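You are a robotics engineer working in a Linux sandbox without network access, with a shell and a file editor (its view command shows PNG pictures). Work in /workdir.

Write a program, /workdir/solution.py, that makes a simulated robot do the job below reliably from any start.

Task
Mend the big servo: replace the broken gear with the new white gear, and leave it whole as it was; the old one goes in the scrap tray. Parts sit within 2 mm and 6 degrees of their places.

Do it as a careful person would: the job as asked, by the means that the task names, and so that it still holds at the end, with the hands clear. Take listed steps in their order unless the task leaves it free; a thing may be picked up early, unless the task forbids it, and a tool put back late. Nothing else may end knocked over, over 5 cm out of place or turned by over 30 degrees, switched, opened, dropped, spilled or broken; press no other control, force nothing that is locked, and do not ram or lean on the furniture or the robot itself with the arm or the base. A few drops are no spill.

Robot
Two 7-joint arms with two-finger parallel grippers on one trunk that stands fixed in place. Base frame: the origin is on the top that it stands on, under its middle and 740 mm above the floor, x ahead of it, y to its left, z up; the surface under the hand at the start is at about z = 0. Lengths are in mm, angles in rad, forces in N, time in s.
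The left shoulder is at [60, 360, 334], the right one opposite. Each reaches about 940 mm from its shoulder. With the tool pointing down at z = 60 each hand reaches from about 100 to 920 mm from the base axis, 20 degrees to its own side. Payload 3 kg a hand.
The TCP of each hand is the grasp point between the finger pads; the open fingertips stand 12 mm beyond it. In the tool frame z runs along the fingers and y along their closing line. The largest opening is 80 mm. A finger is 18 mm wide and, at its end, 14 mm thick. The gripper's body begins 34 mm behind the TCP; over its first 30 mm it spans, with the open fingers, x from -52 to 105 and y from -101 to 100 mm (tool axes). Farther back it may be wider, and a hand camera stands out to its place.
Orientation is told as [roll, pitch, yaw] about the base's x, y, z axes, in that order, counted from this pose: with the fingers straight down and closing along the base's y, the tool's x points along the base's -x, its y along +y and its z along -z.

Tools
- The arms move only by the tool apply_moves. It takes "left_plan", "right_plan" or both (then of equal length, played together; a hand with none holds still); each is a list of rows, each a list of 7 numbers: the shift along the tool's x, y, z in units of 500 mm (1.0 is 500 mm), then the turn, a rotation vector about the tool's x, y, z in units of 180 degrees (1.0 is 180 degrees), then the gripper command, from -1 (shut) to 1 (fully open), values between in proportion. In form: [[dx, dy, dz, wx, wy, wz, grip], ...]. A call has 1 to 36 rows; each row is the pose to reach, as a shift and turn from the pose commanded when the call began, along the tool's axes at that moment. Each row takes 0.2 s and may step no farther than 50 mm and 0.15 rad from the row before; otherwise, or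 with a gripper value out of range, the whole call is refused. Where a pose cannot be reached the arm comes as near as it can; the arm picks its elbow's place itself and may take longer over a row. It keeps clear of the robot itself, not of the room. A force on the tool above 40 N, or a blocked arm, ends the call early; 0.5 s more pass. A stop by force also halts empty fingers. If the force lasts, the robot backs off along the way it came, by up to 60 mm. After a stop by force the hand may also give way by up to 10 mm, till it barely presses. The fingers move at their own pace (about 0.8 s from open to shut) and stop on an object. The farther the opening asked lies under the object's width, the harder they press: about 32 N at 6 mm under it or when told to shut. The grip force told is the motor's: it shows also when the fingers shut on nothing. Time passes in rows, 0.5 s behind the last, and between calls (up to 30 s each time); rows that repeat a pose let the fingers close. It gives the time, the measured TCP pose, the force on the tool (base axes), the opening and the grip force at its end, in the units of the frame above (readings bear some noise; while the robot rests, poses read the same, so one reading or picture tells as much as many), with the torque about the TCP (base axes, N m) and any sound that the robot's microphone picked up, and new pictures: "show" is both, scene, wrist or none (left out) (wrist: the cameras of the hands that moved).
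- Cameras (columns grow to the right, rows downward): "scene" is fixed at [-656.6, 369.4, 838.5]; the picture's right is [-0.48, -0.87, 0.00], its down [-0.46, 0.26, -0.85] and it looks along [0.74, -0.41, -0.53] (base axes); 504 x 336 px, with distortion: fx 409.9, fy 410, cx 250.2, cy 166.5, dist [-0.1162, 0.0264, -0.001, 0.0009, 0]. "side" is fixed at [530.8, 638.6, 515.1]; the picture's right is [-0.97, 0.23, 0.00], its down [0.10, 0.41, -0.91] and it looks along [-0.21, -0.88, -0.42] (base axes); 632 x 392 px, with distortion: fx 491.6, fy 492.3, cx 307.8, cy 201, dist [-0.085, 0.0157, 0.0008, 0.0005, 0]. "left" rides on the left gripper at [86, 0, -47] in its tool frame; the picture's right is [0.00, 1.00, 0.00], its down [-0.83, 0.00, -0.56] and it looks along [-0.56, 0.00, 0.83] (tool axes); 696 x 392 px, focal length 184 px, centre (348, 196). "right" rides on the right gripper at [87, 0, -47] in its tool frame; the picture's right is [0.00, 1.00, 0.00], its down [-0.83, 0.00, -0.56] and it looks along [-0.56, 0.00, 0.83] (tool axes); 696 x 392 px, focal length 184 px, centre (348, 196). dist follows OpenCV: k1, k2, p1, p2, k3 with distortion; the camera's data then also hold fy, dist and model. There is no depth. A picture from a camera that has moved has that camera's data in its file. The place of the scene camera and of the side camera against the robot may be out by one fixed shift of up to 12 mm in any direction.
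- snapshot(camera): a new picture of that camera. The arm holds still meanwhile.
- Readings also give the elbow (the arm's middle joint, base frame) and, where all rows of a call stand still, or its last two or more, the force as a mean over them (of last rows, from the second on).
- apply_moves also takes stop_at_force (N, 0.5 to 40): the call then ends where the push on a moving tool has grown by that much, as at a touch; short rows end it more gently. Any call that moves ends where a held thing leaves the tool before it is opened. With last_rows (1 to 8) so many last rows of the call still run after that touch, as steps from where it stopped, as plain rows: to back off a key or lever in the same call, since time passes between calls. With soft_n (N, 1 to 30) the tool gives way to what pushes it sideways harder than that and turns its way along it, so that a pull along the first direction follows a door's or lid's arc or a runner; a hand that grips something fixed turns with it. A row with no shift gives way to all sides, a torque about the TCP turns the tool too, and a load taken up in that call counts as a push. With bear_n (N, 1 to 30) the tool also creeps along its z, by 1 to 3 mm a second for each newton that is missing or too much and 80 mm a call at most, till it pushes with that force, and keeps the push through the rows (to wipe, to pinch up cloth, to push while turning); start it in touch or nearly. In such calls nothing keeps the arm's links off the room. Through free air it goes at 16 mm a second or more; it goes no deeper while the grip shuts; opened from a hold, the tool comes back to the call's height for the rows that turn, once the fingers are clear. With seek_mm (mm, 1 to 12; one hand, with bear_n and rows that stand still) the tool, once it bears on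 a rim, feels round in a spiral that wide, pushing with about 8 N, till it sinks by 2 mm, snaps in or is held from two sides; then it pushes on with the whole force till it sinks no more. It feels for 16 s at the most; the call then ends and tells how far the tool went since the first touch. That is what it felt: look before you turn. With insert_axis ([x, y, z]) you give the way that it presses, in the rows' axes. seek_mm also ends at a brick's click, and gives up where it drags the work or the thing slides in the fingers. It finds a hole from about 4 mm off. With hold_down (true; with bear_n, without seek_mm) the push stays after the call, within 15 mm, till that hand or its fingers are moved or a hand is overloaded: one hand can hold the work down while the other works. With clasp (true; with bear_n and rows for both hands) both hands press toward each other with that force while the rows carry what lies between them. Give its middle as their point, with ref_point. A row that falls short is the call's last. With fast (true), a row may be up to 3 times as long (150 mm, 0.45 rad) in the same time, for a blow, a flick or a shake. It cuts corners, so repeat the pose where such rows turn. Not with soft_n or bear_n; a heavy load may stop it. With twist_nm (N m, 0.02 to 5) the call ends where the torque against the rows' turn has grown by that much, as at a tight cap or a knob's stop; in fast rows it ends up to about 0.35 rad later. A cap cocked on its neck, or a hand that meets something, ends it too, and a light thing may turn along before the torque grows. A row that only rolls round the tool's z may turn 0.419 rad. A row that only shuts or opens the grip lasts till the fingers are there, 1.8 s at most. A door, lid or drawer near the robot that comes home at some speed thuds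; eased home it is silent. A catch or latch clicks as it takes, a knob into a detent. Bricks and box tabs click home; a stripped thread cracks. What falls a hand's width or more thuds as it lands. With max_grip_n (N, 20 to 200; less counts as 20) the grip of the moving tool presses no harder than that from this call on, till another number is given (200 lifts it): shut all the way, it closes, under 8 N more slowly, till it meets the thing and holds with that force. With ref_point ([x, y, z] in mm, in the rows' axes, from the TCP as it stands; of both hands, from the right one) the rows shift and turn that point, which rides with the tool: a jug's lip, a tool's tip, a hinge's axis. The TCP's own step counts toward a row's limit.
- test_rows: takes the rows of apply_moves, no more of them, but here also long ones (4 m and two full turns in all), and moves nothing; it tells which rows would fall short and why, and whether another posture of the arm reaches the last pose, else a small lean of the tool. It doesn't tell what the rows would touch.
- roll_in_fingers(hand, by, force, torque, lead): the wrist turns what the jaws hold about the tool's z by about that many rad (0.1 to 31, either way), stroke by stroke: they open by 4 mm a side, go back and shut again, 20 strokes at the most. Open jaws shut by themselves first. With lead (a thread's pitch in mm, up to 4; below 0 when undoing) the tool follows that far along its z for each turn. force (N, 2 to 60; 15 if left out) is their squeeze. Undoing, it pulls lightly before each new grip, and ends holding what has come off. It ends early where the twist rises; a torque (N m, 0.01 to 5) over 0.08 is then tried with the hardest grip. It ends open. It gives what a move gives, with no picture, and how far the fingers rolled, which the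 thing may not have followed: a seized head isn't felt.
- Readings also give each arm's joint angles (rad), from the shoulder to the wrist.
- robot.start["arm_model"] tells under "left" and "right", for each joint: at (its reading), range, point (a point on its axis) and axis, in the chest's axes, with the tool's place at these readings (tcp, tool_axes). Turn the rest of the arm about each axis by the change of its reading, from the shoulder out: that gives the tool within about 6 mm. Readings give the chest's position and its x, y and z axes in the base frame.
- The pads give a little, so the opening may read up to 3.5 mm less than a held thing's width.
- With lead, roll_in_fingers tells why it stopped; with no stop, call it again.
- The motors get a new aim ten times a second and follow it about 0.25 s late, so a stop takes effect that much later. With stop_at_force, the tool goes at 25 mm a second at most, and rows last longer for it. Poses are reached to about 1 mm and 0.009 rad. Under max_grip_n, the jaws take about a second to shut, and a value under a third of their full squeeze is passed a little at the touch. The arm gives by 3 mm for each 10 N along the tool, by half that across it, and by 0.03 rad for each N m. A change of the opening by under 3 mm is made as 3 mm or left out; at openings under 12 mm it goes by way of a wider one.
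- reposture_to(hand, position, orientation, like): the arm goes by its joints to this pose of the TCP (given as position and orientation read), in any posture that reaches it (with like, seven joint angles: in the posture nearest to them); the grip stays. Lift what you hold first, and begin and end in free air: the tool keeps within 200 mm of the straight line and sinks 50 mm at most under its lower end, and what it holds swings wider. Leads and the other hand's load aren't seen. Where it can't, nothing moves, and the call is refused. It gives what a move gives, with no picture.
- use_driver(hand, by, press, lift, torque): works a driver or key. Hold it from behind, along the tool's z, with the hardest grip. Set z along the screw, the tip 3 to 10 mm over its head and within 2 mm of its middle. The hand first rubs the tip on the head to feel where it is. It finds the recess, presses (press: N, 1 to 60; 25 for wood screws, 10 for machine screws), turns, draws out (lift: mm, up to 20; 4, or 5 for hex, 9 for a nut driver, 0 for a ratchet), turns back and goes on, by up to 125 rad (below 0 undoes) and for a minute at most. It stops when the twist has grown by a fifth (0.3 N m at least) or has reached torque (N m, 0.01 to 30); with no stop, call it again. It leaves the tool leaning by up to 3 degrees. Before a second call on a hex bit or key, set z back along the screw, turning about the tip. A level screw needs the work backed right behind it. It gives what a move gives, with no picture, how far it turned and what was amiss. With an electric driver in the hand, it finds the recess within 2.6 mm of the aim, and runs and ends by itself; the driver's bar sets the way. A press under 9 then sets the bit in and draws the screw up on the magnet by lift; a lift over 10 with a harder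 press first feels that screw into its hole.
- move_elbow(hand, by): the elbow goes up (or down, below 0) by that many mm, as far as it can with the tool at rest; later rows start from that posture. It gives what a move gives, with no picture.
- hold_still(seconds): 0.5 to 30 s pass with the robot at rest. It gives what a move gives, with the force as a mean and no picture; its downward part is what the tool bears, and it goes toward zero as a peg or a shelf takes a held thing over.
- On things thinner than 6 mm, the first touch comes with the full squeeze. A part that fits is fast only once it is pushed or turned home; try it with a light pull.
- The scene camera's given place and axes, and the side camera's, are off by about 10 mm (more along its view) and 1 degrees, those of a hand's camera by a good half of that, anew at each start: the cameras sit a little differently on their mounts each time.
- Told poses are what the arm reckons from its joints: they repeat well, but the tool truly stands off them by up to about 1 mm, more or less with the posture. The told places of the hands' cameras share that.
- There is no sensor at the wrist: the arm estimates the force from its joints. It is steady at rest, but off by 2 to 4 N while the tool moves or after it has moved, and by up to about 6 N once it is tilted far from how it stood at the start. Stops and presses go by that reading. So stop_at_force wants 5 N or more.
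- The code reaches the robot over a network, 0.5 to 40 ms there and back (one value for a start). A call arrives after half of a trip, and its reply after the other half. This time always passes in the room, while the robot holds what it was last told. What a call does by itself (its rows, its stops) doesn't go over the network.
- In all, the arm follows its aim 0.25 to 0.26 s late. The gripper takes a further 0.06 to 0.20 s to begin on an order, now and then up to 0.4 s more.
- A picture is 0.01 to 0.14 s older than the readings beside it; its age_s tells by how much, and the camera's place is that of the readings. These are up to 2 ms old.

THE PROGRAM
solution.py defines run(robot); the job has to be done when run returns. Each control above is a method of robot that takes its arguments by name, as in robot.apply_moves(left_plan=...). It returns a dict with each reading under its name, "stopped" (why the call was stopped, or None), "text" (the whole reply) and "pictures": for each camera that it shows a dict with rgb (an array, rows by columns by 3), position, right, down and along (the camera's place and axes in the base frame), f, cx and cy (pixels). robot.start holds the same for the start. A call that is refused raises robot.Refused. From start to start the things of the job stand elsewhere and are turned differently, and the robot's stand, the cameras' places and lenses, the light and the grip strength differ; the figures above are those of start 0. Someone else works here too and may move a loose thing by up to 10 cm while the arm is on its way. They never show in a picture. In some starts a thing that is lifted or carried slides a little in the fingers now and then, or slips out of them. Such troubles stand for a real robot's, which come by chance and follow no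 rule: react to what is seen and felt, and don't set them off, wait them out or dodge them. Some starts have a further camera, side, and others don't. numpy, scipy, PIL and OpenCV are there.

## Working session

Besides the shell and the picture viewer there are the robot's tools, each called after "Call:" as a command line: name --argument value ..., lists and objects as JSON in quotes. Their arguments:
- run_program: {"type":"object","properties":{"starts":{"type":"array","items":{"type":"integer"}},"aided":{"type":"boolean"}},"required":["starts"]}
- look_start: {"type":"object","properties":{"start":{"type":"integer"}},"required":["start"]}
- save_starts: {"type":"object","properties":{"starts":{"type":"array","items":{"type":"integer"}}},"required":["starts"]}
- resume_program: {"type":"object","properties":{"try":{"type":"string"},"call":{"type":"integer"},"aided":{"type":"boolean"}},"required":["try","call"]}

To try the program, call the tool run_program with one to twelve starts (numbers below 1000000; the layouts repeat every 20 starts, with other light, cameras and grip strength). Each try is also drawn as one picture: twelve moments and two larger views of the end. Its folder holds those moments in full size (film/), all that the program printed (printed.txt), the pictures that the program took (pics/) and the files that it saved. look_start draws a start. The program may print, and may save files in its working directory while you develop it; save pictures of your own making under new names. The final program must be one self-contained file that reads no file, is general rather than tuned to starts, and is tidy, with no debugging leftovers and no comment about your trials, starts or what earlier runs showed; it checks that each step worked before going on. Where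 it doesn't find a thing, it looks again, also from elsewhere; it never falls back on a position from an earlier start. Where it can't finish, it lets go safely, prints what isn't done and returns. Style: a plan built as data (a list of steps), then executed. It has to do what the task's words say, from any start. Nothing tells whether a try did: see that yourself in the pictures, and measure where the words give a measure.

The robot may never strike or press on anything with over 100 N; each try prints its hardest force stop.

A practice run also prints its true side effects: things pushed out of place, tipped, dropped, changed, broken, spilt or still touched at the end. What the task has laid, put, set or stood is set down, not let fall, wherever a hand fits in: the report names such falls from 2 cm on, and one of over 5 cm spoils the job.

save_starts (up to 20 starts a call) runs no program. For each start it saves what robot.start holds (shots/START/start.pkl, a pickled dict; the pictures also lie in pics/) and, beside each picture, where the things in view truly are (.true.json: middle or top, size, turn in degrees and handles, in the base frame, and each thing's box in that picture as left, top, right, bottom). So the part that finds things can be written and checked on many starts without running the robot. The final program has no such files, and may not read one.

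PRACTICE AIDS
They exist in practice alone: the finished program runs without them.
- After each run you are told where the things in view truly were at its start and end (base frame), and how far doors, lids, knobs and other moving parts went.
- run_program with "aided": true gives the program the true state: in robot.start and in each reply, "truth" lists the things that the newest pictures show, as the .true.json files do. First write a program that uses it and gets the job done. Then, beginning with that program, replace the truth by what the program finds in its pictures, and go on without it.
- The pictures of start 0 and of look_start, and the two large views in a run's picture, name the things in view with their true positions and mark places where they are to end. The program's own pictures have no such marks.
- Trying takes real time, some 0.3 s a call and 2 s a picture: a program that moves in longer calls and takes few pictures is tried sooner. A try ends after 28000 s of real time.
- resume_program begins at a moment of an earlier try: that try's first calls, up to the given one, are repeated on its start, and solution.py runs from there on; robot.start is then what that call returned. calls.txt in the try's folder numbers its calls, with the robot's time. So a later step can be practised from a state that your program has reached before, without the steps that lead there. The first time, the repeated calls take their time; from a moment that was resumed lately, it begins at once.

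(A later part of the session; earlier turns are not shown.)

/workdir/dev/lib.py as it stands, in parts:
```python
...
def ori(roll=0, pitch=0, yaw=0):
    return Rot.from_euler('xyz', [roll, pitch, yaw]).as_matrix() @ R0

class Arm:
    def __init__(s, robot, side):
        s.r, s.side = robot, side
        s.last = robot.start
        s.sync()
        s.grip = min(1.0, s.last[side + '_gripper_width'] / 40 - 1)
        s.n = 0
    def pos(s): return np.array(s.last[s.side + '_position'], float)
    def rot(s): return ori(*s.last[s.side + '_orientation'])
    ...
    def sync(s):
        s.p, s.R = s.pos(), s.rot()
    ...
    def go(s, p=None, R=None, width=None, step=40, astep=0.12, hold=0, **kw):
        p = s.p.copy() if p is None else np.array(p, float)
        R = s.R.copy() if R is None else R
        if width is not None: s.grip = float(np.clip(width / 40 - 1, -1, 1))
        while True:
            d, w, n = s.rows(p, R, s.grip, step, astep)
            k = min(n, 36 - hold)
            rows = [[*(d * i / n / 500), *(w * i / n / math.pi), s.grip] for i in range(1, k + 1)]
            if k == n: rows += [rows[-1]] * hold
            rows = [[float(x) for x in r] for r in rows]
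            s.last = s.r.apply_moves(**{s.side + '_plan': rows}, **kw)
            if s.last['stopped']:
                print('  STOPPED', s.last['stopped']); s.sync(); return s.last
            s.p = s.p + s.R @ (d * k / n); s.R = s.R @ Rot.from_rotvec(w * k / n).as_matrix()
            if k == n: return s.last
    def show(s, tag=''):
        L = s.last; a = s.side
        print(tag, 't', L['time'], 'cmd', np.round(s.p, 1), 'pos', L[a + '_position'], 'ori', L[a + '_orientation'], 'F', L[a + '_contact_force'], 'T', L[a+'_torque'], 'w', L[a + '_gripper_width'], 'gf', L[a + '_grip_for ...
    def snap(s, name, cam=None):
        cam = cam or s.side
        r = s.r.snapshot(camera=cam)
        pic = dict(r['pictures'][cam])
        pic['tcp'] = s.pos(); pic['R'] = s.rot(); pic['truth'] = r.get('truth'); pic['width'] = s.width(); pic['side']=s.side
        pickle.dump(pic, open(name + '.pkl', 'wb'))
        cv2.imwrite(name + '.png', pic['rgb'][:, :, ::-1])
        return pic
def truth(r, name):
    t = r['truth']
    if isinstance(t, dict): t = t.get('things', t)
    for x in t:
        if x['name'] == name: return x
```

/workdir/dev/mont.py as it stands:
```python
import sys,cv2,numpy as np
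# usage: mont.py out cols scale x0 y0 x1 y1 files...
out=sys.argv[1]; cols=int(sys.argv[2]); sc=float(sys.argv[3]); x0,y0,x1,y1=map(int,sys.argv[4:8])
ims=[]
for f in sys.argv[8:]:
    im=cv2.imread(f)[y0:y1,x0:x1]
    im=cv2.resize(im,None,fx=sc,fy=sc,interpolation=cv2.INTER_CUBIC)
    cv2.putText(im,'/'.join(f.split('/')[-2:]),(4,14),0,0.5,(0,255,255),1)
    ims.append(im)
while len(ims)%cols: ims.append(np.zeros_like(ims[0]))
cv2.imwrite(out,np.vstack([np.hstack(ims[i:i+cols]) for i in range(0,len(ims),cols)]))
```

View /workdir/v/a.png

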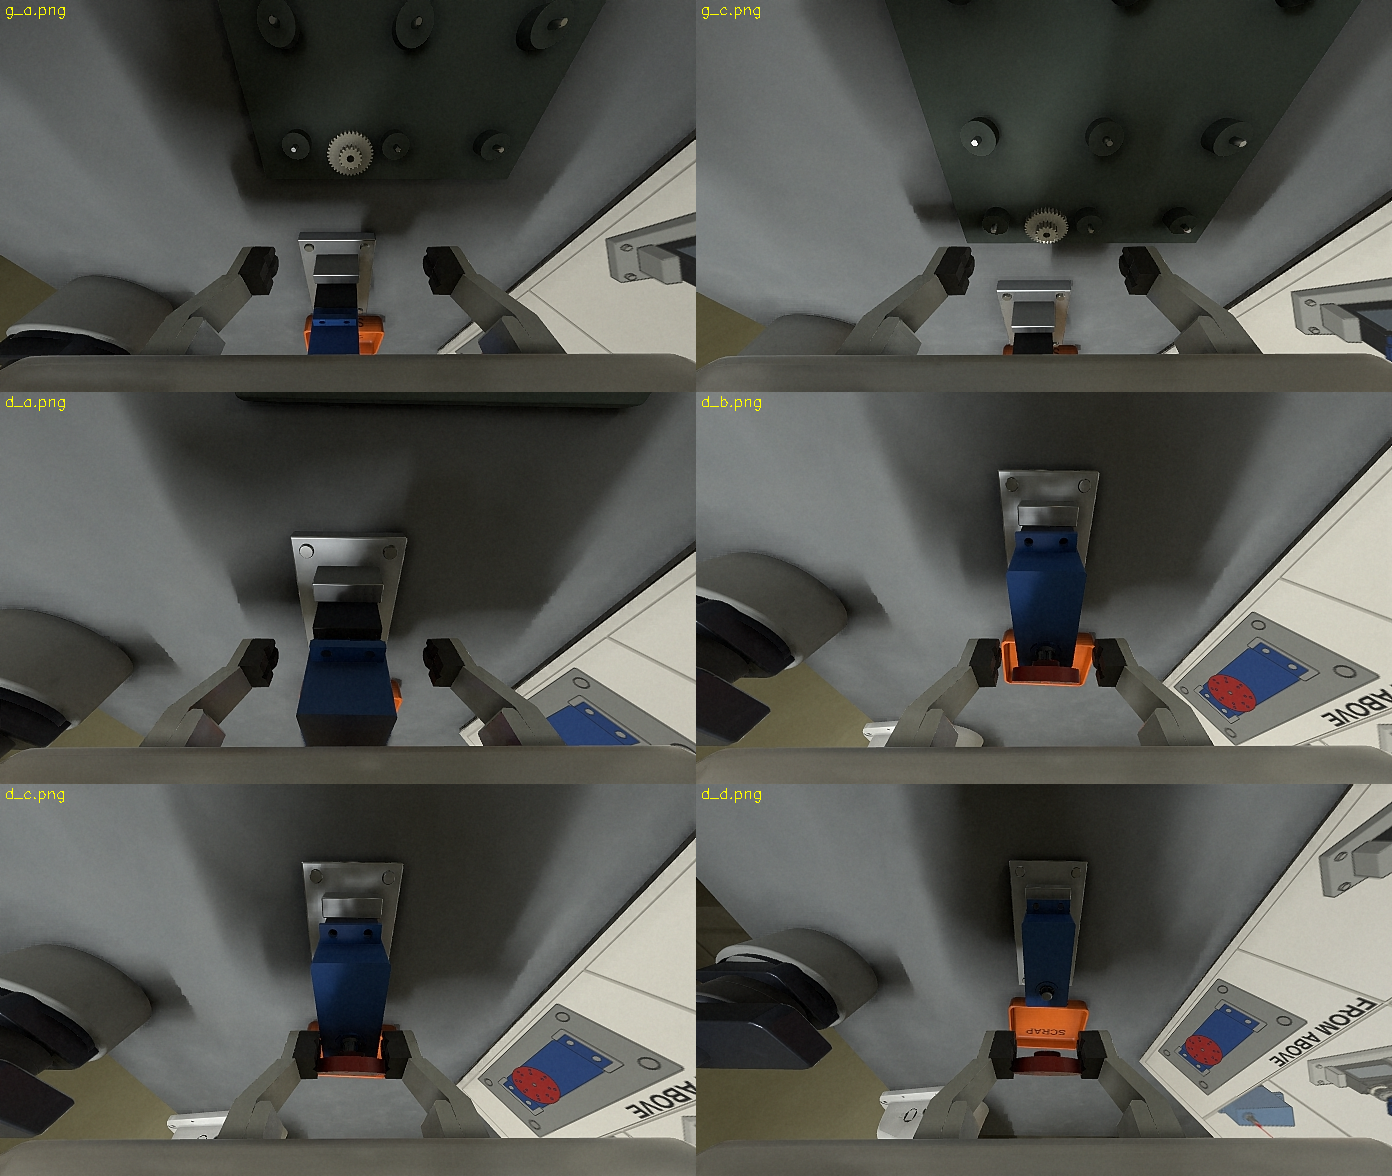

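View /workdir/runs/004_start1/film.png

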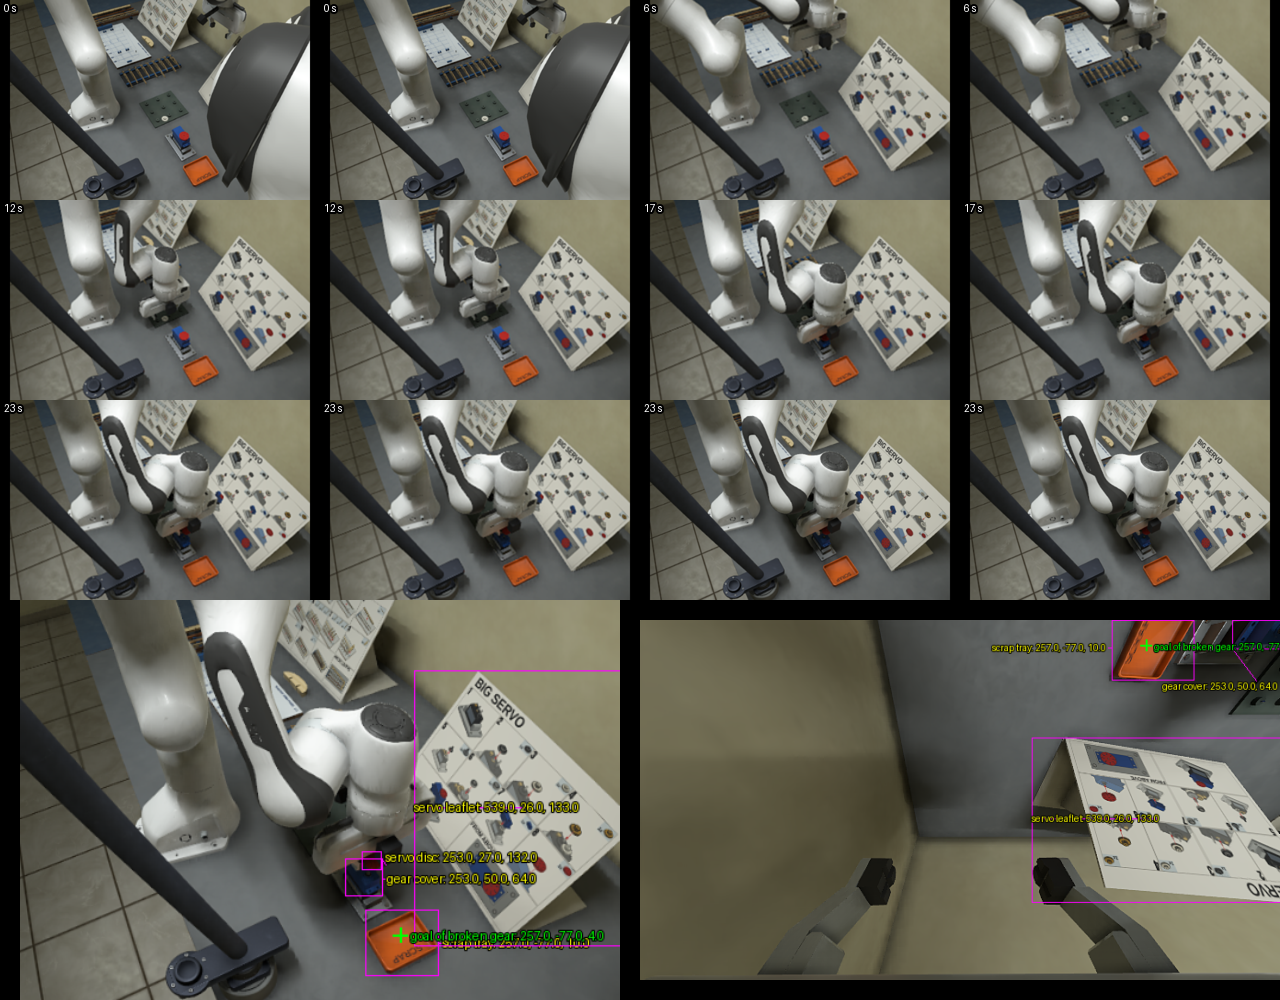

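```bash
cd /workdir/runs/004_start1; head -16 calls.txt | cut -c1-400; grep -n "140" solution.py
```

```text
1 2.9 s apply_moves
2 6.2 s apply_moves
3 9.1 s apply_moves
4 9.1 s snapshot
5 9.9 s apply_moves
6 9.9 s snapshot
7 10.7 s apply_moves
8 10.7 s snapshot
9 11.6 s apply_moves
10 13.0 s apply_moves
11 13.0 s snapshot
12 13.9 s apply_moves
13 14.0 s snapshot
14 15.1 s apply_moves
15 15.1 s snapshot
16 15.8 s apply_moves
68:    L.go([g[0], g[1], 140])
69:    L.go([d[0], d[1], 140]); L.show(); L.snap('d_a')
```

```bash
cd /workdir; python3 - <<'EOF'
s=open('dev/lib.py').read()
s=s.replace("""            if s.last['stopped']:
                print('  STOPPED', s.last['stopped']); s.sync(); return s.last
""","""            extra(s.last)
            if s.last['stopped']:
                print('  STOPPED', s.last['stopped']); s.sync(); return s.last
""")
s=s.replace("""            if k == n: return s.last
""","""            if np.linalg.norm(s.p - s.pos()) > 8 and not ('bear_n' in kw or 'soft_n' in kw): raise RuntimeError('short ' + s.last['text'])
            if k == n: return s.last
""")
s=s.replace("class Arm:","""STD = ('time:', 'left_', 'right_', 'chest', 'head pan', 'left joints allow', 'right joints allow', 'stops so far')
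def extra(r):
    for l in r['text'].split('\\n'):
        if l and not l.startswith(STD): print('   >>', l)
def things(r, skip=('rib', 'leaflet', 'tray')):
    for x in r['truth']:
        if not any(k in x['name'] for k in skip): print('    ', x['name'], x.get('centre'), x.get('size'), 'yaw', x.get('yaw'), 'tilt', x.get('tilt'), x.get('foot_top_z'))

class Arm:""")
open('dev/lib.py','w').write(s)
EOF
cat > dev/e3.py <<'EOF'
def run(robot):
    L = Arm(robot, 'left'); Rr = Arm(robot, 'right')
    L.go([450, 380, 350])
    Rr.go([330, -150, 300])
    first = True
    for A in (Rr, L):
      for yaw in (90, 0, -90):
        for z in (20, 150, 250):
            line = f'{A.side} yaw {yaw} z {z}: '
            for x in (110, 200, 260, 340):
                for y in (-240, -120, -60, 0, 60, 150, 240, 300):
                    p = np.array([x, y, z]); R = ori(0, 0, math.radians(yaw))
                    w = Rot.from_matrix(A.R.T @ R).as_rotvec() / math.pi
                    up = np.array([x, y, max(z, 150)])
                    rows = [[*(A.R.T @ (up - A.p) / 500), *w, 1], [*(A.R.T @ (p - A.p) / 500), *w, 1]]
                    r = robot.test_rows(**{A.side + '_plan': [[float(v) for v in q] for q in rows]})
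                    if first or (x, y, z) in ((110, -240, 20), (200,240,150)): print(A.side, yaw, x, y, z, r['text'][:300]); 
                    if first: print(list(r.keys()))
                    first = False
                    line += '.' if 'short' not in r['text'] else 'X'
                line += ' '
            print(line)
EOF
cat dev/lib.py dev/e3.py > solution.py
```

```text
(no output)
```

Call:
run_program --starts '[1]' --aided true

```text
start 1: the program ran to its end; ended at 10 s after 578 calls; force stops 0; side effects: none; picture: runs/005_start1/film.png
truly, at the start (base frame, mm): white gear middle [263.0, 184.0, 11.0], turned -80.0 degrees; gear cover middle [253.0, 50.0, 63.0], turned -90.0 degrees; servo disc middle [253.0, 33.0, 84.0], turned -90.0 degrees; scrap tray top [257.0, -77.0, 4.0], turned 177.0 degrees; servo leaflet middle [539.0, 26.0, 133.0], turned -98.0 degrees; number six rib middle [487.0, 483.0, 18.0], turned -180.0 degrees; number three rib middle [454.0, 476.0, 18.0], turned -180.0 degrees; number eight rib middle [421.0, 487.0, 18.0], turned -180.0 degrees; number one rib middle [388.0, 472.0, 18.0], turned -180.0 degrees; number five rib middle [355.0, 481.0, 18.0], turned -180.0 degrees; scrap tray middle [257.0, -77.0, 10.0], turned 177.0 degrees; number nine rib middle [322.0, 490.0, 18.0], turned -180.0 degrees; number two rib middle [289.0, 474.0, 18.0], turned -180.0 degrees
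truly, at the end (base frame, mm): white gear middle [263.0, 184.0, 11.0], turned -80.0 degrees; gear cover middle [253.0, 50.0, 63.0], turned -90.0 degrees; servo disc middle [253.0, 33.0, 84.0], turned -90.0 degrees; scrap tray top [257.0, -77.0, 4.0], turned 177.0 degrees; scrap tray middle [257.0, -77.0, 10.0], turned 177.0 degrees; servo leaflet middle [539.0, 26.0, 133.0], turned -98.0 degrees; number three rib middle [454.0, 476.0, 18.0], turned -180.0 degrees; number six rib middle [487.0, 483.0, 18.0], turned -180.0 degrees; number eight rib middle [421.0, 487.0, 18.0], turned -180.0 degrees; number one rib middle [388.0, 472.0, 18.0], turned -180.0 degrees; number five rib middle [355.0, 481.0, 18.0], turned -180.0 degrees; number nine rib middle [322.0, 490.0, 18.0], turned -180.0 degrees; number two rib middle [289.0, 474.0, 18.0], turned -180.0 degrees; number seven rib middle [256.0, 485.0, 18.0], turned -180.0 degrees; number four rib middle [223.0, 478.0, 18.0], turned -180.0 degrees
ow 1: joint 2, 4 at its end (1 is at the shoulder); short by 143.0 mm and 0.0 rad; no clear posture reaches the last pose from here)
right yaw 0 z 20: XX.X..XX X......X X......X ........ 
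right 0 200 240 150 every row is in reach
right yaw 0 z 150: XX....XX X......X X....... ........ 
right yaw 0 z 250: X....XXX X.....XX ........ ......XX 
right -90 110 -240 20 right hand would fall short: row 1, 2 (row 1: joint 2, 4 at its end (1 is at the shoulder); short by 144.0 mm and 0.803 rad; no clear posture reaches the last pose from here)
right yaw -90 z 20: XXXXXXXX X..XXXXX X....XXX ......XX 
right -90 200 240 150 right hand would fall short: row 1, 2 (row 1: the arm would meet the other arm; short by 78.0 mm and 0.279 rad; another posture of the arm reaches the last pose)
right yaw -90 z 150: XXXXXXXX X...XXXX X....XXX ......XX 
right yaw -90 z 250: X..XXXXX X...XXXX .....XXX ......XX 
left 90 110 -240 20 left hand would fall short: row 1, 2 (row 1: the arm would meet the other arm; short by 239.0 mm and 0.506 rad; no clear posture reaches the last pose from here)
left yaw 90 z 20: XXXXXXXX XXXX.XXX XXX...XX XXX..... 
left 90 200 240 150 left hand would fall short: row 1, 2 (row 1: the arm would meet the robot's body; short by 123.0 mm and 0.559 rad; another posture of the arm reaches the last pose)
left yaw 90 z 150: XXXXXXXX XXX..XXX XXX...XX XXX..... 
left yaw 90 z 250: XXXX.XXX XXX...XX XXX....X XXX..... 
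left 0 110 -240 20 left hand would fall short: row 1, 2 (row 1: the arm would meet the other arm; short by 239.0 mm and 0.0 rad; no clear posture reaches the last pose from here)
left yaw 0 z 20: X..XXXXX XX...XXX XXX...XX XXX..... 
left 0 200 240 150 left hand would fall short: row 1, 2 (row 1: joint 4 at its end (1 is at the shoulder); short by 123.0 mm and 0.0 rad; another posture of the arm reaches the last pose)
left yaw 0 z 150: X....XXX XX...XXX XXX...XX XXX..... 
left yaw 0 z 250: XX...XXX XXX...XX XXX....X XXX..... 
left -90 110 -240 20 left hand would fall short: row 1, 2 (row 1: the arm would meet the other arm; short by 237.0 mm and 0.506 rad; no clear posture reaches the last pose from here)
left yaw -90 z 20: X..XXXXX XX...XXX XXX...XX XXX..... 
left -90 200 240 150 left hand would fall short: row 1, 2 (row 1: the arm would meet the robot's body; short by 126.0 mm and 0.576 rad; another posture of the arm reaches the last pose)
left yaw -90 z 150: X....XXX XX...XXX XXX...XX XXX..... 
left yaw -90 z 250: XX...XXX XXX...XX XXX....X XXX.....
```

```bash
cd /workdir
cat > dev/e4.py <<'EOF'
def run(robot):
    L = Arm(robot, 'left'); A = Arm(robot, 'right')
    cov = np.array(truth(robot.start, 'gear cover')['centre']); d = np.array(truth(robot.start, 'servo disc')['centre'])
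    L.go([480, 400, 380])
    A.go([330, -100, 300], ori(0, 0, math.pi / 2))
    A.go([d[0], d[1], 140]); A.snap('d_a')
    A.go([d[0], d[1], 91], width=50); A.show(); A.snap('d_b')
    A.go(width=0, max_grip_n=30, hold=1); A.show('grip'); A.snap('d_c')
    for i in range(10):
        A.go(A.p + [0, 0, 1]); A.show('up')
    A.go(A.p + [0, 0, 30], step=5); A.show('up'); A.snap('d_d'); things(A.last)
    A.go([170, d[1] - 50, 130]); A.go([170, d[1] - 50, 25]); things(A.last)
    A.go([170, d[1] - 50, 8], step=2, stop_at_force=6); A.show('down'); A.snap('d_e'); things(A.last)
    A.go(width=50, hold=1); A.go(A.p + [0, 0, 20]);  A.snap('d_f'); things(A.last)
    A.go([170, d[1] - 50, 130]);  A.go([cov[0], cov[1], 130]); A.snap('c_a');  things(A.last)
    A.go([cov[0], cov[1], 72]); A.show(); A.snap('c_b')
    A.go(width=0, max_grip_n=30, hold=1); A.show('grip'); A.snap('c_c')
    for i in range(10):
        A.go(A.p + [0, 0, 1]); A.show('up')
    A.go(A.p + [0, 0, 45], step=4); A.show('up'); A.snap('c_d'); things(A.last)
EOF
sed -i "s/        pic = dict(r\['pictures'\]\[cam\])/        s.last = {**s.last, 'truth': r.get('truth')}\n        pic = dict(r['pictures'][cam])/" dev/lib.py
sed -i "s/    for x in r\['truth'\]:/    for x in r.get('truth') or []:/" dev/lib.py
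cat dev/lib.py dev/e4.py > solution.py
```

```text
(no output)
```

Call:
run_program --starts '[1]' --aided true

```text
start 1: the program ran to its end; ended at 41 s after 46 calls; force stops 1, the hardest at 40 N; side effects: servo case is still touched; picture: runs/006_start1/film.png
truly, at the start (base frame, mm): white gear middle [263.0, 184.0, 11.0], turned -80.0 degrees; gear cover middle [253.0, 50.0, 63.0], turned -90.0 degrees; servo disc middle [253.0, 33.0, 84.0], turned -90.0 degrees; scrap tray top [257.0, -77.0, 4.0], turned 177.0 degrees; servo leaflet middle [539.0, 26.0, 133.0], turned -98.0 degrees; number six rib middle [487.0, 483.0, 18.0], turned -180.0 degrees; number three rib middle [454.0, 476.0, 18.0], turned -180.0 degrees; number eight rib middle [421.0, 487.0, 18.0], turned -180.0 degrees; number one rib middle [388.0, 472.0, 18.0], turned -180.0 degrees; number five rib middle [355.0, 481.0, 18.0], turned -180.0 degrees; scrap tray middle [257.0, -77.0, 10.0], turned 177.0 degrees; number nine rib middle [322.0, 490.0, 18.0], turned -180.0 degrees; number two rib middle [289.0, 474.0, 18.0], turned -180.0 degrees
truly, at the end (base frame, mm): white gear middle [263.0, 184.0, 11.0], turned -80.0 degrees; brass gear middle [253.0, 52.0, 63.0], turned -90.0 degrees; output gear middle [253.0, 33.0, 74.0], turned -90.0 degrees; ball bearing middle [253.0, 33.0, 70.0], turned -90.0 degrees; gear cover middle [253.0, 50.0, 118.0], turned -90.0 degrees; servo disc middle [170.0, -17.0, 5.0], turned -90.0 degrees; broken gear middle [253.0, 33.0, 58.0], turned -90.0 degrees; scrap tray top [257.0, -77.0, 4.0], turned 177.0 degrees; scrap tray middle [257.0, -77.0, 10.0], turned 177.0 degrees; servo leaflet middle [539.0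, 26.0, 133.0], turned -98.0 degrees; number three rib middle [454.0, 476.0, 18.0], turned -180.0 degrees; number six rib middle [487.0, 483.0, 18.0], turned -180.0 degrees; number eight rib middle [421.0, 487.0, 18.0], turned -180.0 degrees; number one rib middle [388.0, 472.0, 18.0], turned -180.0 degrees; number five rib middle [355.0, 481.0, 18.0], turned -180.0 degrees; number nine rib middle [322.0, 490.0, 18.0], turned -180.0 degrees
   gear cover [253.0, 50.0, 63.0] [84.0, 32.0, 29.0] yaw -90.0 tilt 0 [48.0, 77.0]
     servo disc [170.0, -17.0, 5.0] [34.0, 34.0, 10.0] yaw -90.0 tilt 0 [0.0, 10.0]
 t 29.7 cmd [253.  50.  72.] pos [253.5, 50.8, 71.2] ori [0.002, 0.001, 1.569] F [-1.3, 0.3, 1.6] T [-0.07, -0.23, 0.03] w 50.2 gf 0.0
grip t 31.0 cmd [253.  50.  72.] pos [253.1, 50.8, 71.2] ori [0.002, 0.001, 1.571] F [-0.9, 1.2, 1.4] T [-0.19, -0.2, 0.03] w 31.7 gf 31.0
up t 31.8 cmd [253.  50.  73.] pos [253.1, 50.8, 71.2] ori [0.002, 0.001, 1.571] F [-0.5, 2.1, 1.2] T [-0.18, -0.2, 0.02] w 31.7 gf 31.1
up t 32.5 cmd [253.  50.  74.] pos [253.1, 50.8, 71.2] ori [0.002, 0.001, 1.571] F [-0.3, 2.7, -2.2] T [-0.16, -0.23, 0.03] w 31.7 gf 30.9
   >> heard: pop
up t 33.2 cmd [253.  50.  75.] pos [253.3, 50.9, 74.3] ori [0.002, 0.001, 1.571] F [-0.4, 0.6, 0.0] T [-0.1, -0.04, -0.02] w 31.7 gf 31.3
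up t 33.9 cmd [253.  50.  76.] pos [253.1, 50.6, 75.0] ori [0.002, 0.001, 1.571] F [-1.5, -1.3, 0.1] T [0.19, -0.13, 0.04] w 31.7 gf 30.6
up t 34.6 cmd [253.  50.  77.] pos [253.0, 50.9, 75.9] ori [0.002, 0.001, 1.571] F [-0.5, 1.5, -1.4] T [-0.19, -0.12, -0.06] w 31.7 gf 30.7
up t 35.3 cmd [253.  50.  78.] pos [253.0, 50.7, 76.9] ori [0.002, 0.001, 1.571] F [-0.1, 0.1, -2.1] T [-0.17, -0.13, -0.1] w 31.7 gf 30.7
up t 36.0 cmd [253.  50.  79.] pos [253.0, 50.7, 77.8] ori [0.002, 0.001, 1.571] F [1.1, -0.5, -1.4] T [-0.02, -0.09, -0.04] w 31.7 gf 30.9
up t 36.8 cmd [253.  50.  80.] pos [253.1, 50.5, 78.8] ori [0.002, 0.001, 1.571] F [0.9, -0.5, -0.1] T [0.04, -0.02, -0.04] w 31.7 gf 30.7
up t 37.5 cmd [253.  50.  81.] pos [253.0, 50.5, 80.6] ori [0.002, 0.001, 1.571] F [-0.2, 0.7, 0.3] T [-0.09, -0.11, -0.06] w 31.7 gf 31.4
up t 38.2 cmd [253.  50.  82.] pos [253.1, 50.5, 81.6] ori [0.002, 0.001, 1.571] F [-0.9, 0.9, 1.3] T [-0.05, -0.2, -0.05] w 31.7 gf 30.4
up t 41.1 cmd [253.  50. 127.] pos [252.9, 50.4, 126.5] ori [0.002, 0.001, 1.569] F [-1.4, 1.1, -0.4] T [-0.06, -0.17, 0.02] w 31.7 gf 31.6
     white gear [263.0, 184.0, 11.0] [26.0, 26.0, 10.0] yaw -80.0 tilt 0 [6.0, 16.0]
     output gear [253.0, 33.0, 74.0] [26.0, 26.0, 23.0] yaw -90.0 tilt 0 [62.0, 86.0]
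     ball bearing [253.0, 33.0, 70.0] [18.0, 18.0, 6.0] yaw -90.0 tilt 0 [67.0, 73.0]
     gear cover [253.0, 50.0, 118.0] [84.0, 32.0, 29.0] yaw -90.0 tilt 0 [104.0, 133.0]
     servo disc [170.0, -17.0, 5.0] [34.0, 34.0, 10.0] yaw -90.0 tilt 0 [0.0, 10.0]
     broken gear [253.0, 33.0, 58.0] [26.0, 26.0, 10.0] yaw -90.0 tilt 0 [53.0, 62.0]
```

```bash
cd /workdir/runs/006_start1; head -34 printed.txt | cut -c1-200; python3 /workdir/dev/mont.py /workdir/v/a.png 3 1.5 200 100 500 360 d_a.png d_b.png d_c.png d_d.png d_e.png d_f.png c_a.png c_c.png c_d.png
```

```text
 t 8.3 cmd [253.  33.  91.] pos [252.4, 33.1, 90.8] ori [0.004, 0.002, 1.569] F [-0.8, 1.7, -1.0] T [-0.2, -0.13, -0.06] w 49.9 gf 0.0
grip t 9.6 cmd [253.  33.  91.] pos [252.6, 33.0, 90.9] ori [0.002, 0.002, 1.569] F [-0.6, 1.2, -1.0] T [-0.01, -0.24, 0.0] w 33.3 gf 31.4
up t 10.4 cmd [253.  33.  92.] pos [252.7, 33.0, 91.6] ori [0.004, 0.002, 1.569] F [-0.5, 0.1, -0.9] T [0.08, -0.18, -0.06] w 33.3 gf 31.4
   >> heard: pop
up t 11.1 cmd [253.  33.  93.] pos [252.8, 32.8, 93.0] ori [0.004, 0.002, 1.569] F [-0.4, 0.4, -0.9] T [0.04, -0.24, 0.02] w 33.3 gf 31.0
up t 11.8 cmd [253.  33.  94.] pos [252.8, 33.0, 94.2] ori [0.004, 0.002, 1.569] F [0.1, -0.3, -0.6] T [0.15, -0.01, 0.0] w 33.3 gf 31.1
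up t 12.5 cmd [253.  33.  95.] pos [252.6, 33.0, 95.2] ori [0.004, 0.002, 1.569] F [0.2, 1.6, -1.5] T [-0.22, -0.03, -0.1] w 33.3 gf 30.8
up t 13.2 cmd [253.  33.  96.] pos [252.8, 32.7, 96.1] ori [0.004, 0.002, 1.569] F [-0.5, 1.7, -1.4] T [-0.14, -0.13, 0.0] w 33.3 gf 31.7
up t 13.9 cmd [253.  33.  97.] pos [252.7, 32.8, 97.0] ori [0.004, 0.002, 1.569] F [-0.3, 1.0, 0.1] T [0.0, -0.16, 0.0] w 33.3 gf 31.0
up t 14.6 cmd [253.  33.  98.] pos [252.8, 32.7, 98.1] ori [0.004, 0.002, 1.569] F [0.3, 1.2, -0.2] T [-0.01, -0.14, -0.02] w 33.3 gf 31.1
up t 15.3 cmd [253.  33.  99.] pos [252.8, 32.7, 99.0] ori [0.004, 0.002, 1.569] F [1.3, 1.1, -0.9] T [-0.1, 0.0, -0.08] w 33.3 gf 30.8
up t 16.1 cmd [253.  33. 100.] pos [252.7, 32.8, 100.0] ori [0.004, 0.002, 1.569] F [-0.7, 1.3, -1.4] T [-0.1, -0.23, -0.09] w 33.3 gf 31.2
up t 16.8 cmd [253.  33. 101.] pos [252.8, 32.7, 100.8] ori [0.004, 0.002, 1.569] F [-0.3, 0.6, -0.2] T [-0.03, -0.17, -0.03] w 33.3 gf 31.0
up t 18.5 cmd [253.  33. 131.] pos [252.7, 32.6, 131.0] ori [0.004, 0.002, 1.569] F [-1.6, 1.0, -1.7] T [-0.18, -0.17, -0.12] w 33.3 gf 31.3
     white gear [263.0, 184.0, 11.0] [26.0, 26.0, 10.0] yaw -80.0 tilt 0 [6.0, 16.0]
     output gear [253.0, 33.0, 74.0] [26.0, 26.0, 23.0] yaw -90.0 tilt 0 [62.0, 86.0]
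     gear cover [253.0, 50.0, 63.0] [84.0, 32.0, 29.0] yaw -90.0 tilt 0 [48.0, 77.0]
     servo disc [253.0, 33.0, 124.0] [34.0, 34.0, 10.0] yaw -90.0 tilt 0 [119.0, 129.0]
     white gear [263.0, 184.0, 11.0] [26.0, 26.0, 10.0] yaw -80.0 tilt 0 [6.0, 16.0]
     output gear [253.0, 33.0, 74.0] [26.0, 26.0, 23.0] yaw -90.0 tilt 0 [62.0, 86.0]
     gear cover [253.0, 50.0, 63.0] [84.0, 32.0, 29.0] yaw -90.0 tilt 0 [48.0, 77.0]
     servo disc [170.0, -16.0, 18.0] [34.0, 34.0, 10.0] yaw -90.0 tilt 0 [13.0, 23.0]
   >> stopped in row 9 (right hand): the force on the tool passed its limit at 40 N (the readings are from after the stop); the commanded pose is now the measured one
  STOPPED stopped in row 9 (right hand): the force on the tool passed its limit at 40 N (the readings are from after the stop); the commanded pose is now the measured one
down t 23.1 cmd [169.8 -17.6  13.2] pos [169.8, -17.6, 13.2] ori [0.0, 0.001, 1.569] F [-1.3, 0.8, 0.8] T [-0.07, -0.28, -0.15] w 33.3 gf 30.6
     white gear [263.0, 184.0, 11.0] [26.0, 26.0, 10.0] yaw -80.0 tilt 0 [6.0, 16.0]
     gear cover [253.0, 50.0, 63.0] [84.0, 32.0, 29.0] yaw -90.0 tilt 0 [48.0, 77.0]
     servo disc [170.0, -17.0, 6.0] [34.0, 34.0, 10.0] yaw -90.0 tilt 1 [1.0, 11.0]
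     white gear [263.0, 184.0, 11.0] [26.0, 26.0, 10.0] yaw -80.0 tilt 0 [6.0, 16.0]
     gear cover [253.0, 50.0, 63.0] [84.0, 32.0, 29.0] yaw -90.0 tilt 0 [48.0, 77.0]
     servo disc [170.0, -17.0, 5.0] [34.0, 34.0, 10.0] yaw -90.0 tilt 0 [0.0, 10.0]
     white gear [263.0, 184.0, 11.0] [26.0, 26.0, 10.0] yaw -80.0 tilt 0 [6.0, 16.0]
     output gear [253.0, 33.0, 74.0] [26.0, 26.0, 23.0] yaw -90.0 tilt 0 [62.0, 86.0]
     gear cover [253.0, 50.0, 63.0] [84.0, 32.0, 29.0] yaw -90.0 tilt 0 [48.0, 77.0]
```

View /workdir/v/a.png

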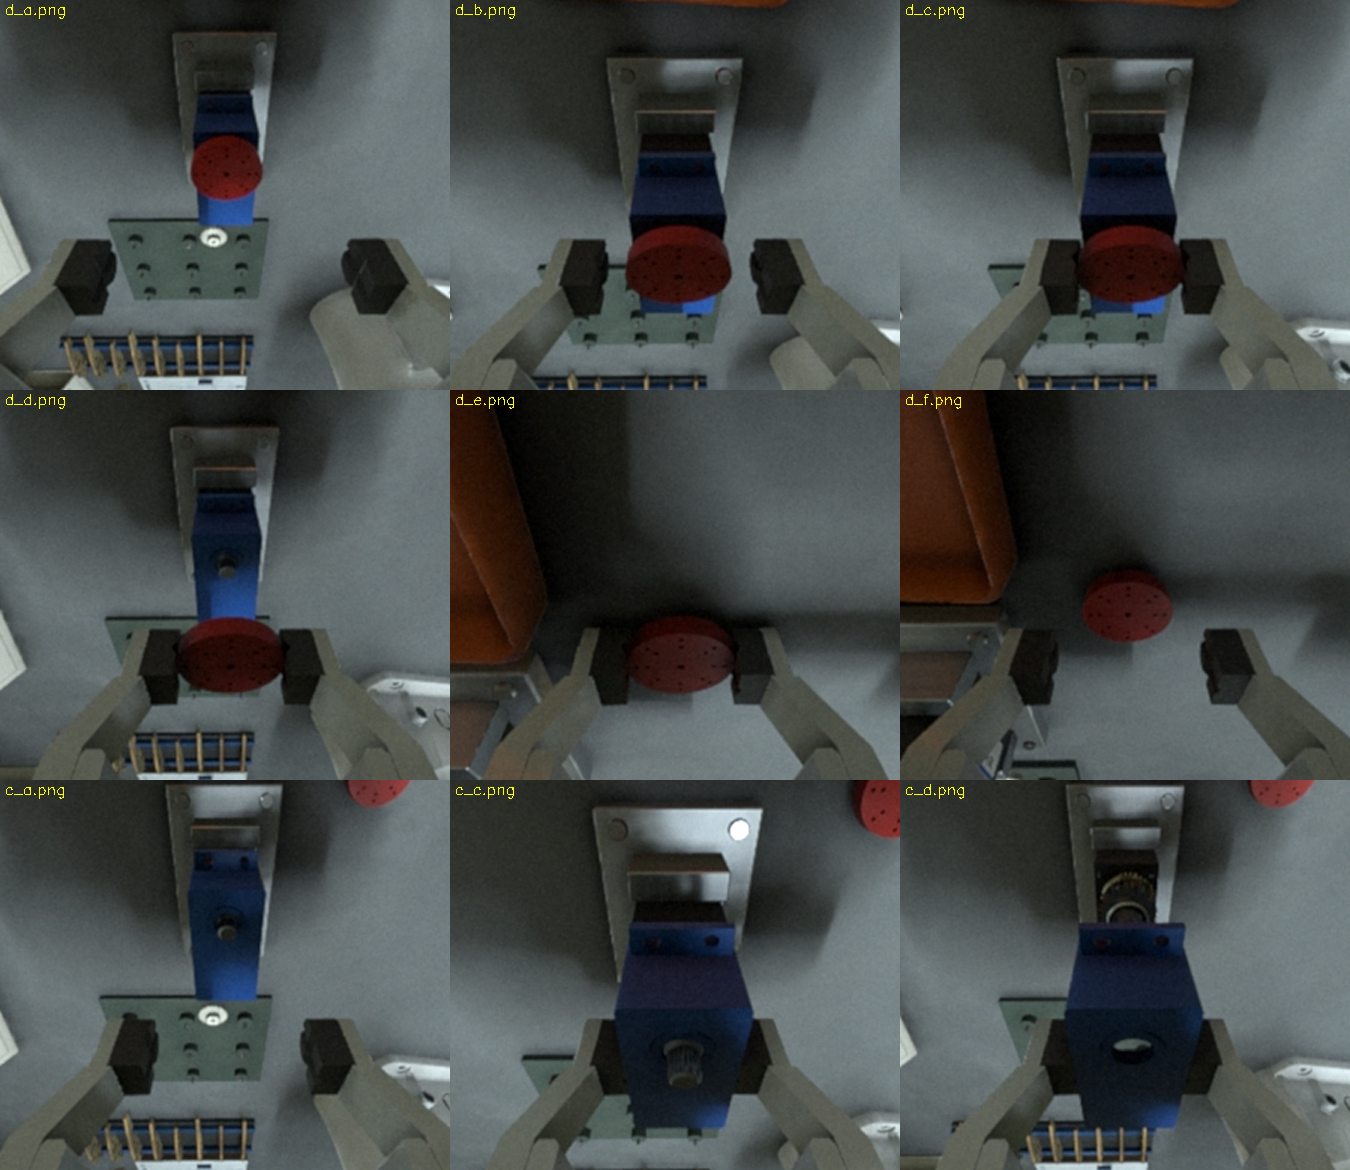

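```bash
cd /workdir; cat > dev/e5.py <<'EOF'
def look(A, target, yaw, tilt, dist, name):
    """camera at dist from target, its axis tilted `tilt` from straight down"""
    R = Rot.from_euler('z', yaw).as_matrix() @ ori(0, math.radians(34 - tilt), 0)
    along = R @ np.array([-0.56, 0, 0.83])
    cam = np.array(target) - along * dist
    A.go(cam - R @ np.array([87, 0, -47]), R); A.show(name); A.snap(name)
def run(robot):
    A = Arm(robot, 'right'); A.grip = -1
    A.go([350, 50, 130]); A.go([350, 50, 30]); A.go([350, 50, 24.0], step=1); A.show(); A.go(width=50, hold=1); A.go([350, 50, 140], width=80)
    A.go([253, 50, 140]);
    A.go([253, 45, 102]); A.snap('t_a'); things(A.last)
    A.go([253, 100, 102]); A.snap('t_b'); things(A.last)
    A.go([253, 125, 75]); A.snap('t_c'); things(A.last)
    A.go([253, 125, 140])
    A.go([253, 45, 140], ori(0, 0, 0.8))
    A.go([253, 45, 140], ori(0, 0, 0))
    A.go([253, 45, 85]); A.snap('t_d'); things(A.last)
    A.go([253, 45, 160])
EOF
cat dev/lib.py dev/e5.py > solution.py
```

```text
(no output)
```

Call:
resume_program --try "006_start1" --call 46 --aided true

```text
start 1: the program ran to its end; ended at 58 s after 18 calls; force stops 1, the hardest at 40 N; side effects: none; picture: runs/007_start1/film.png
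truly, at the start (base frame, mm): white gear middle [263.0, 184.0, 11.0], turned -80.0 degrees; gear cover middle [253.0, 50.0, 63.0], turned -90.0 degrees; servo disc middle [253.0, 33.0, 84.0], turned -90.0 degrees; scrap tray top [257.0, -77.0, 4.0], turned 177.0 degrees; servo leaflet middle [539.0, 26.0, 133.0], turned -98.0 degrees; number six rib middle [487.0, 483.0, 18.0], turned -180.0 degrees; number three rib middle [454.0, 476.0, 18.0], turned -180.0 degrees; number eight rib middle [421.0, 487.0, 18.0], turned -180.0 degrees; number one rib middle [388.0, 472.0, 18.0], turned -180.0 degrees; number five rib middle [355.0, 481.0, 18.0], turned -180.0 degrees; scrap tray middle [257.0, -77.0, 10.0], turned 177.0 degrees; number nine rib middle [322.0, 490.0, 18.0], turned -180.0 degrees; number two rib middle [289.0, 474.0, 18.0], turned -180.0 degrees
truly, at the end (base frame, mm): black gear middle [253.0, 52.0, 53.0], turned -90.0 degrees; white gear middle [263.0, 184.0, 11.0], turned -80.0 degrees; brass gear middle [253.0, 52.0, 63.0], turned -90.0 degrees; output gear middle [253.0, 33.0, 74.0], turned -88.0 degrees; ball bearing middle [253.0, 33.0, 70.0], turned -88.0 degrees; gear cover middle [348.0, 53.0, 15.0], turned -90.0 degrees; servo disc middle [170.0, -17.0, 5.0], turned -90.0 degrees; broken gear middle [253.0, 33.0, 58.0], turned -88.0 degrees; scrap tray top [257.0, -77.0, 4.0], turned 177.0 degrees; scrap tray middle [257.0, -77.0, 10.0], turned 177.0 degrees; servo leaflet middle [539.0, 26.0, 133.0], turned -98.0 degrees; number three rib middle [454.0, 476.0, 18.0], turned -180.0 degrees; number six rib middle [487.0, 483.0, 18.0], turned -180.0 degrees; number eight rib middle [421.0, 487.0, 18.0], turned -180.0 degrees; number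 one rib middle [388.0, 472.0, 18.0], turned -180.0 degrees; number five rib middle [355.0, 481.0, 18.0], turned -180.0 degrees
  50.  24.] pos [351.7, 52.4, 31.0] ori [0.047, 0.004, 1.566] F [3.7, 4.4, 13.7] T [-0.62, 1.57, -0.1] w 31.7 gf 31.3
     white gear [263.0, 184.0, 11.0] [26.0, 26.0, 10.0] yaw -80.0 tilt 0 [6.0, 16.0]
     brass gear [253.0, 52.0, 63.0] [26.0, 26.0, 10.0] yaw -90.0 tilt 0 [57.0, 68.0]
     output gear [253.0, 33.0, 74.0] [26.0, 26.0, 23.0] yaw -88.0 tilt 0 [62.0, 86.0]
     ball bearing [253.0, 33.0, 70.0] [18.0, 18.0, 6.0] yaw -88.0 tilt 0 [67.0, 73.0]
     gear cover [348.0, 53.0, 15.0] [84.0, 32.0, 29.0] yaw -90.0 tilt 0 [0.0, 29.0]
     servo disc [170.0, -17.0, 5.0] [34.0, 34.0, 10.0] yaw -90.0 tilt 0 [0.0, 10.0]
     broken gear [253.0, 33.0, 58.0] [26.0, 26.0, 10.0] yaw -88.0 tilt 0 [53.0, 62.0]
     white gear [263.0, 184.0, 11.0] [26.0, 26.0, 10.0] yaw -80.0 tilt 0 [6.0, 16.0]
     brass gear [253.0, 52.0, 63.0] [26.0, 26.0, 10.0] yaw -90.0 tilt 0 [57.0, 68.0]
     output gear [253.0, 33.0, 74.0] [26.0, 26.0, 23.0] yaw -88.0 tilt 0 [62.0, 86.0]
     ball bearing [253.0, 33.0, 70.0] [18.0, 18.0, 6.0] yaw -88.0 tilt 0 [67.0, 73.0]
     gear cover [348.0, 53.0, 15.0] [84.0, 32.0, 29.0] yaw -90.0 tilt 0 [0.0, 29.0]
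     servo disc [170.0, -17.0, 5.0] [34.0, 34.0, 10.0] yaw -90.0 tilt 0 [0.0, 10.0]
     broken gear [253.0, 33.0, 58.0] [26.0, 26.0, 10.0] yaw -88.0 tilt 0 [53.0, 62.0]
     white gear [263.0, 184.0, 11.0] [26.0, 26.0, 10.0] yaw -80.0 tilt 0 [6.0, 16.0]
     brass gear [253.0, 52.0, 63.0] [26.0, 26.0, 10.0] yaw -90.0 tilt 0 [57.0, 68.0]
     output gear [253.0, 33.0, 74.0] [26.0, 26.0, 23.0] yaw -88.0 tilt 0 [62.0, 86.0]
     ball bearing [253.0, 33.0, 70.0] [18.0, 18.0, 6.0] yaw -88.0 tilt 0 [67.0, 73.0]
     gear cover [348.0, 53.0, 15.0] [84.0, 32.0, 29.0] yaw -90.0 tilt 0 [0.0, 29.0]
     servo disc [170.0, -17.0, 5.0] [34.0, 34.0, 10.0] yaw -90.0 tilt 0 [0.0, 10.0]
     black gear [253.0, 52.0, 53.0] [26.0, 26.0, 9.0] yaw -90.0 tilt 0 [49.0, 58.0]
     white gear [263.0, 184.0, 11.0] [26.0, 26.0, 10.0] yaw -80.0 tilt 0 [6.0, 16.0]
     brass gear [253.0, 52.0, 63.0] [26.0, 26.0, 10.0] yaw -90.0 tilt 0 [57.0, 68.0]
     output gear [253.0, 33.0, 74.0] [26.0, 26.0, 23.0] yaw -88.0 tilt 0 [62.0, 86.0]
     ball bearing [253.0, 33.0, 70.0] [18.0, 18.0, 6.0] yaw -88.0 tilt 0 [67.0, 73.0]
     gear cover [348.0, 53.0, 15.0] [84.0, 32.0, 29.0] yaw -90.0 tilt 0 [0.0, 29.0]
     servo disc [170.0, -17.0, 5.0] [34.0, 34.0, 10.0] yaw -90.0 tilt 0 [0.0, 10.0]
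     broken gear [253.0, 33.0, 58.0] [26.0, 26.0, 10.0] yaw -88.0 tilt 0 [53.0, 62.0]
```

```bash
cd /workdir/runs/007_start1; python3 - <<'EOF'
import cv2,numpy as np
def c(f,x,y,w=150,h=130,g=0.6):
    im=cv2.imread(f)[y:y+h,x:x+w]/255.
    return cv2.resize((im**g*255).astype(np.uint8),None,fx=4.5,fy=4.5,interpolation=cv2.INTER_CUBIC)
cv2.imwrite('/workdir/v/a.png',np.vstack([np.hstack([c('t_a.png',275,130),c('t_b.png',275,20)]),np.hstack([c('t_c.png',275,0),c('t_d.png',275,160)])]))
EOF
```

```text
(no output)
```

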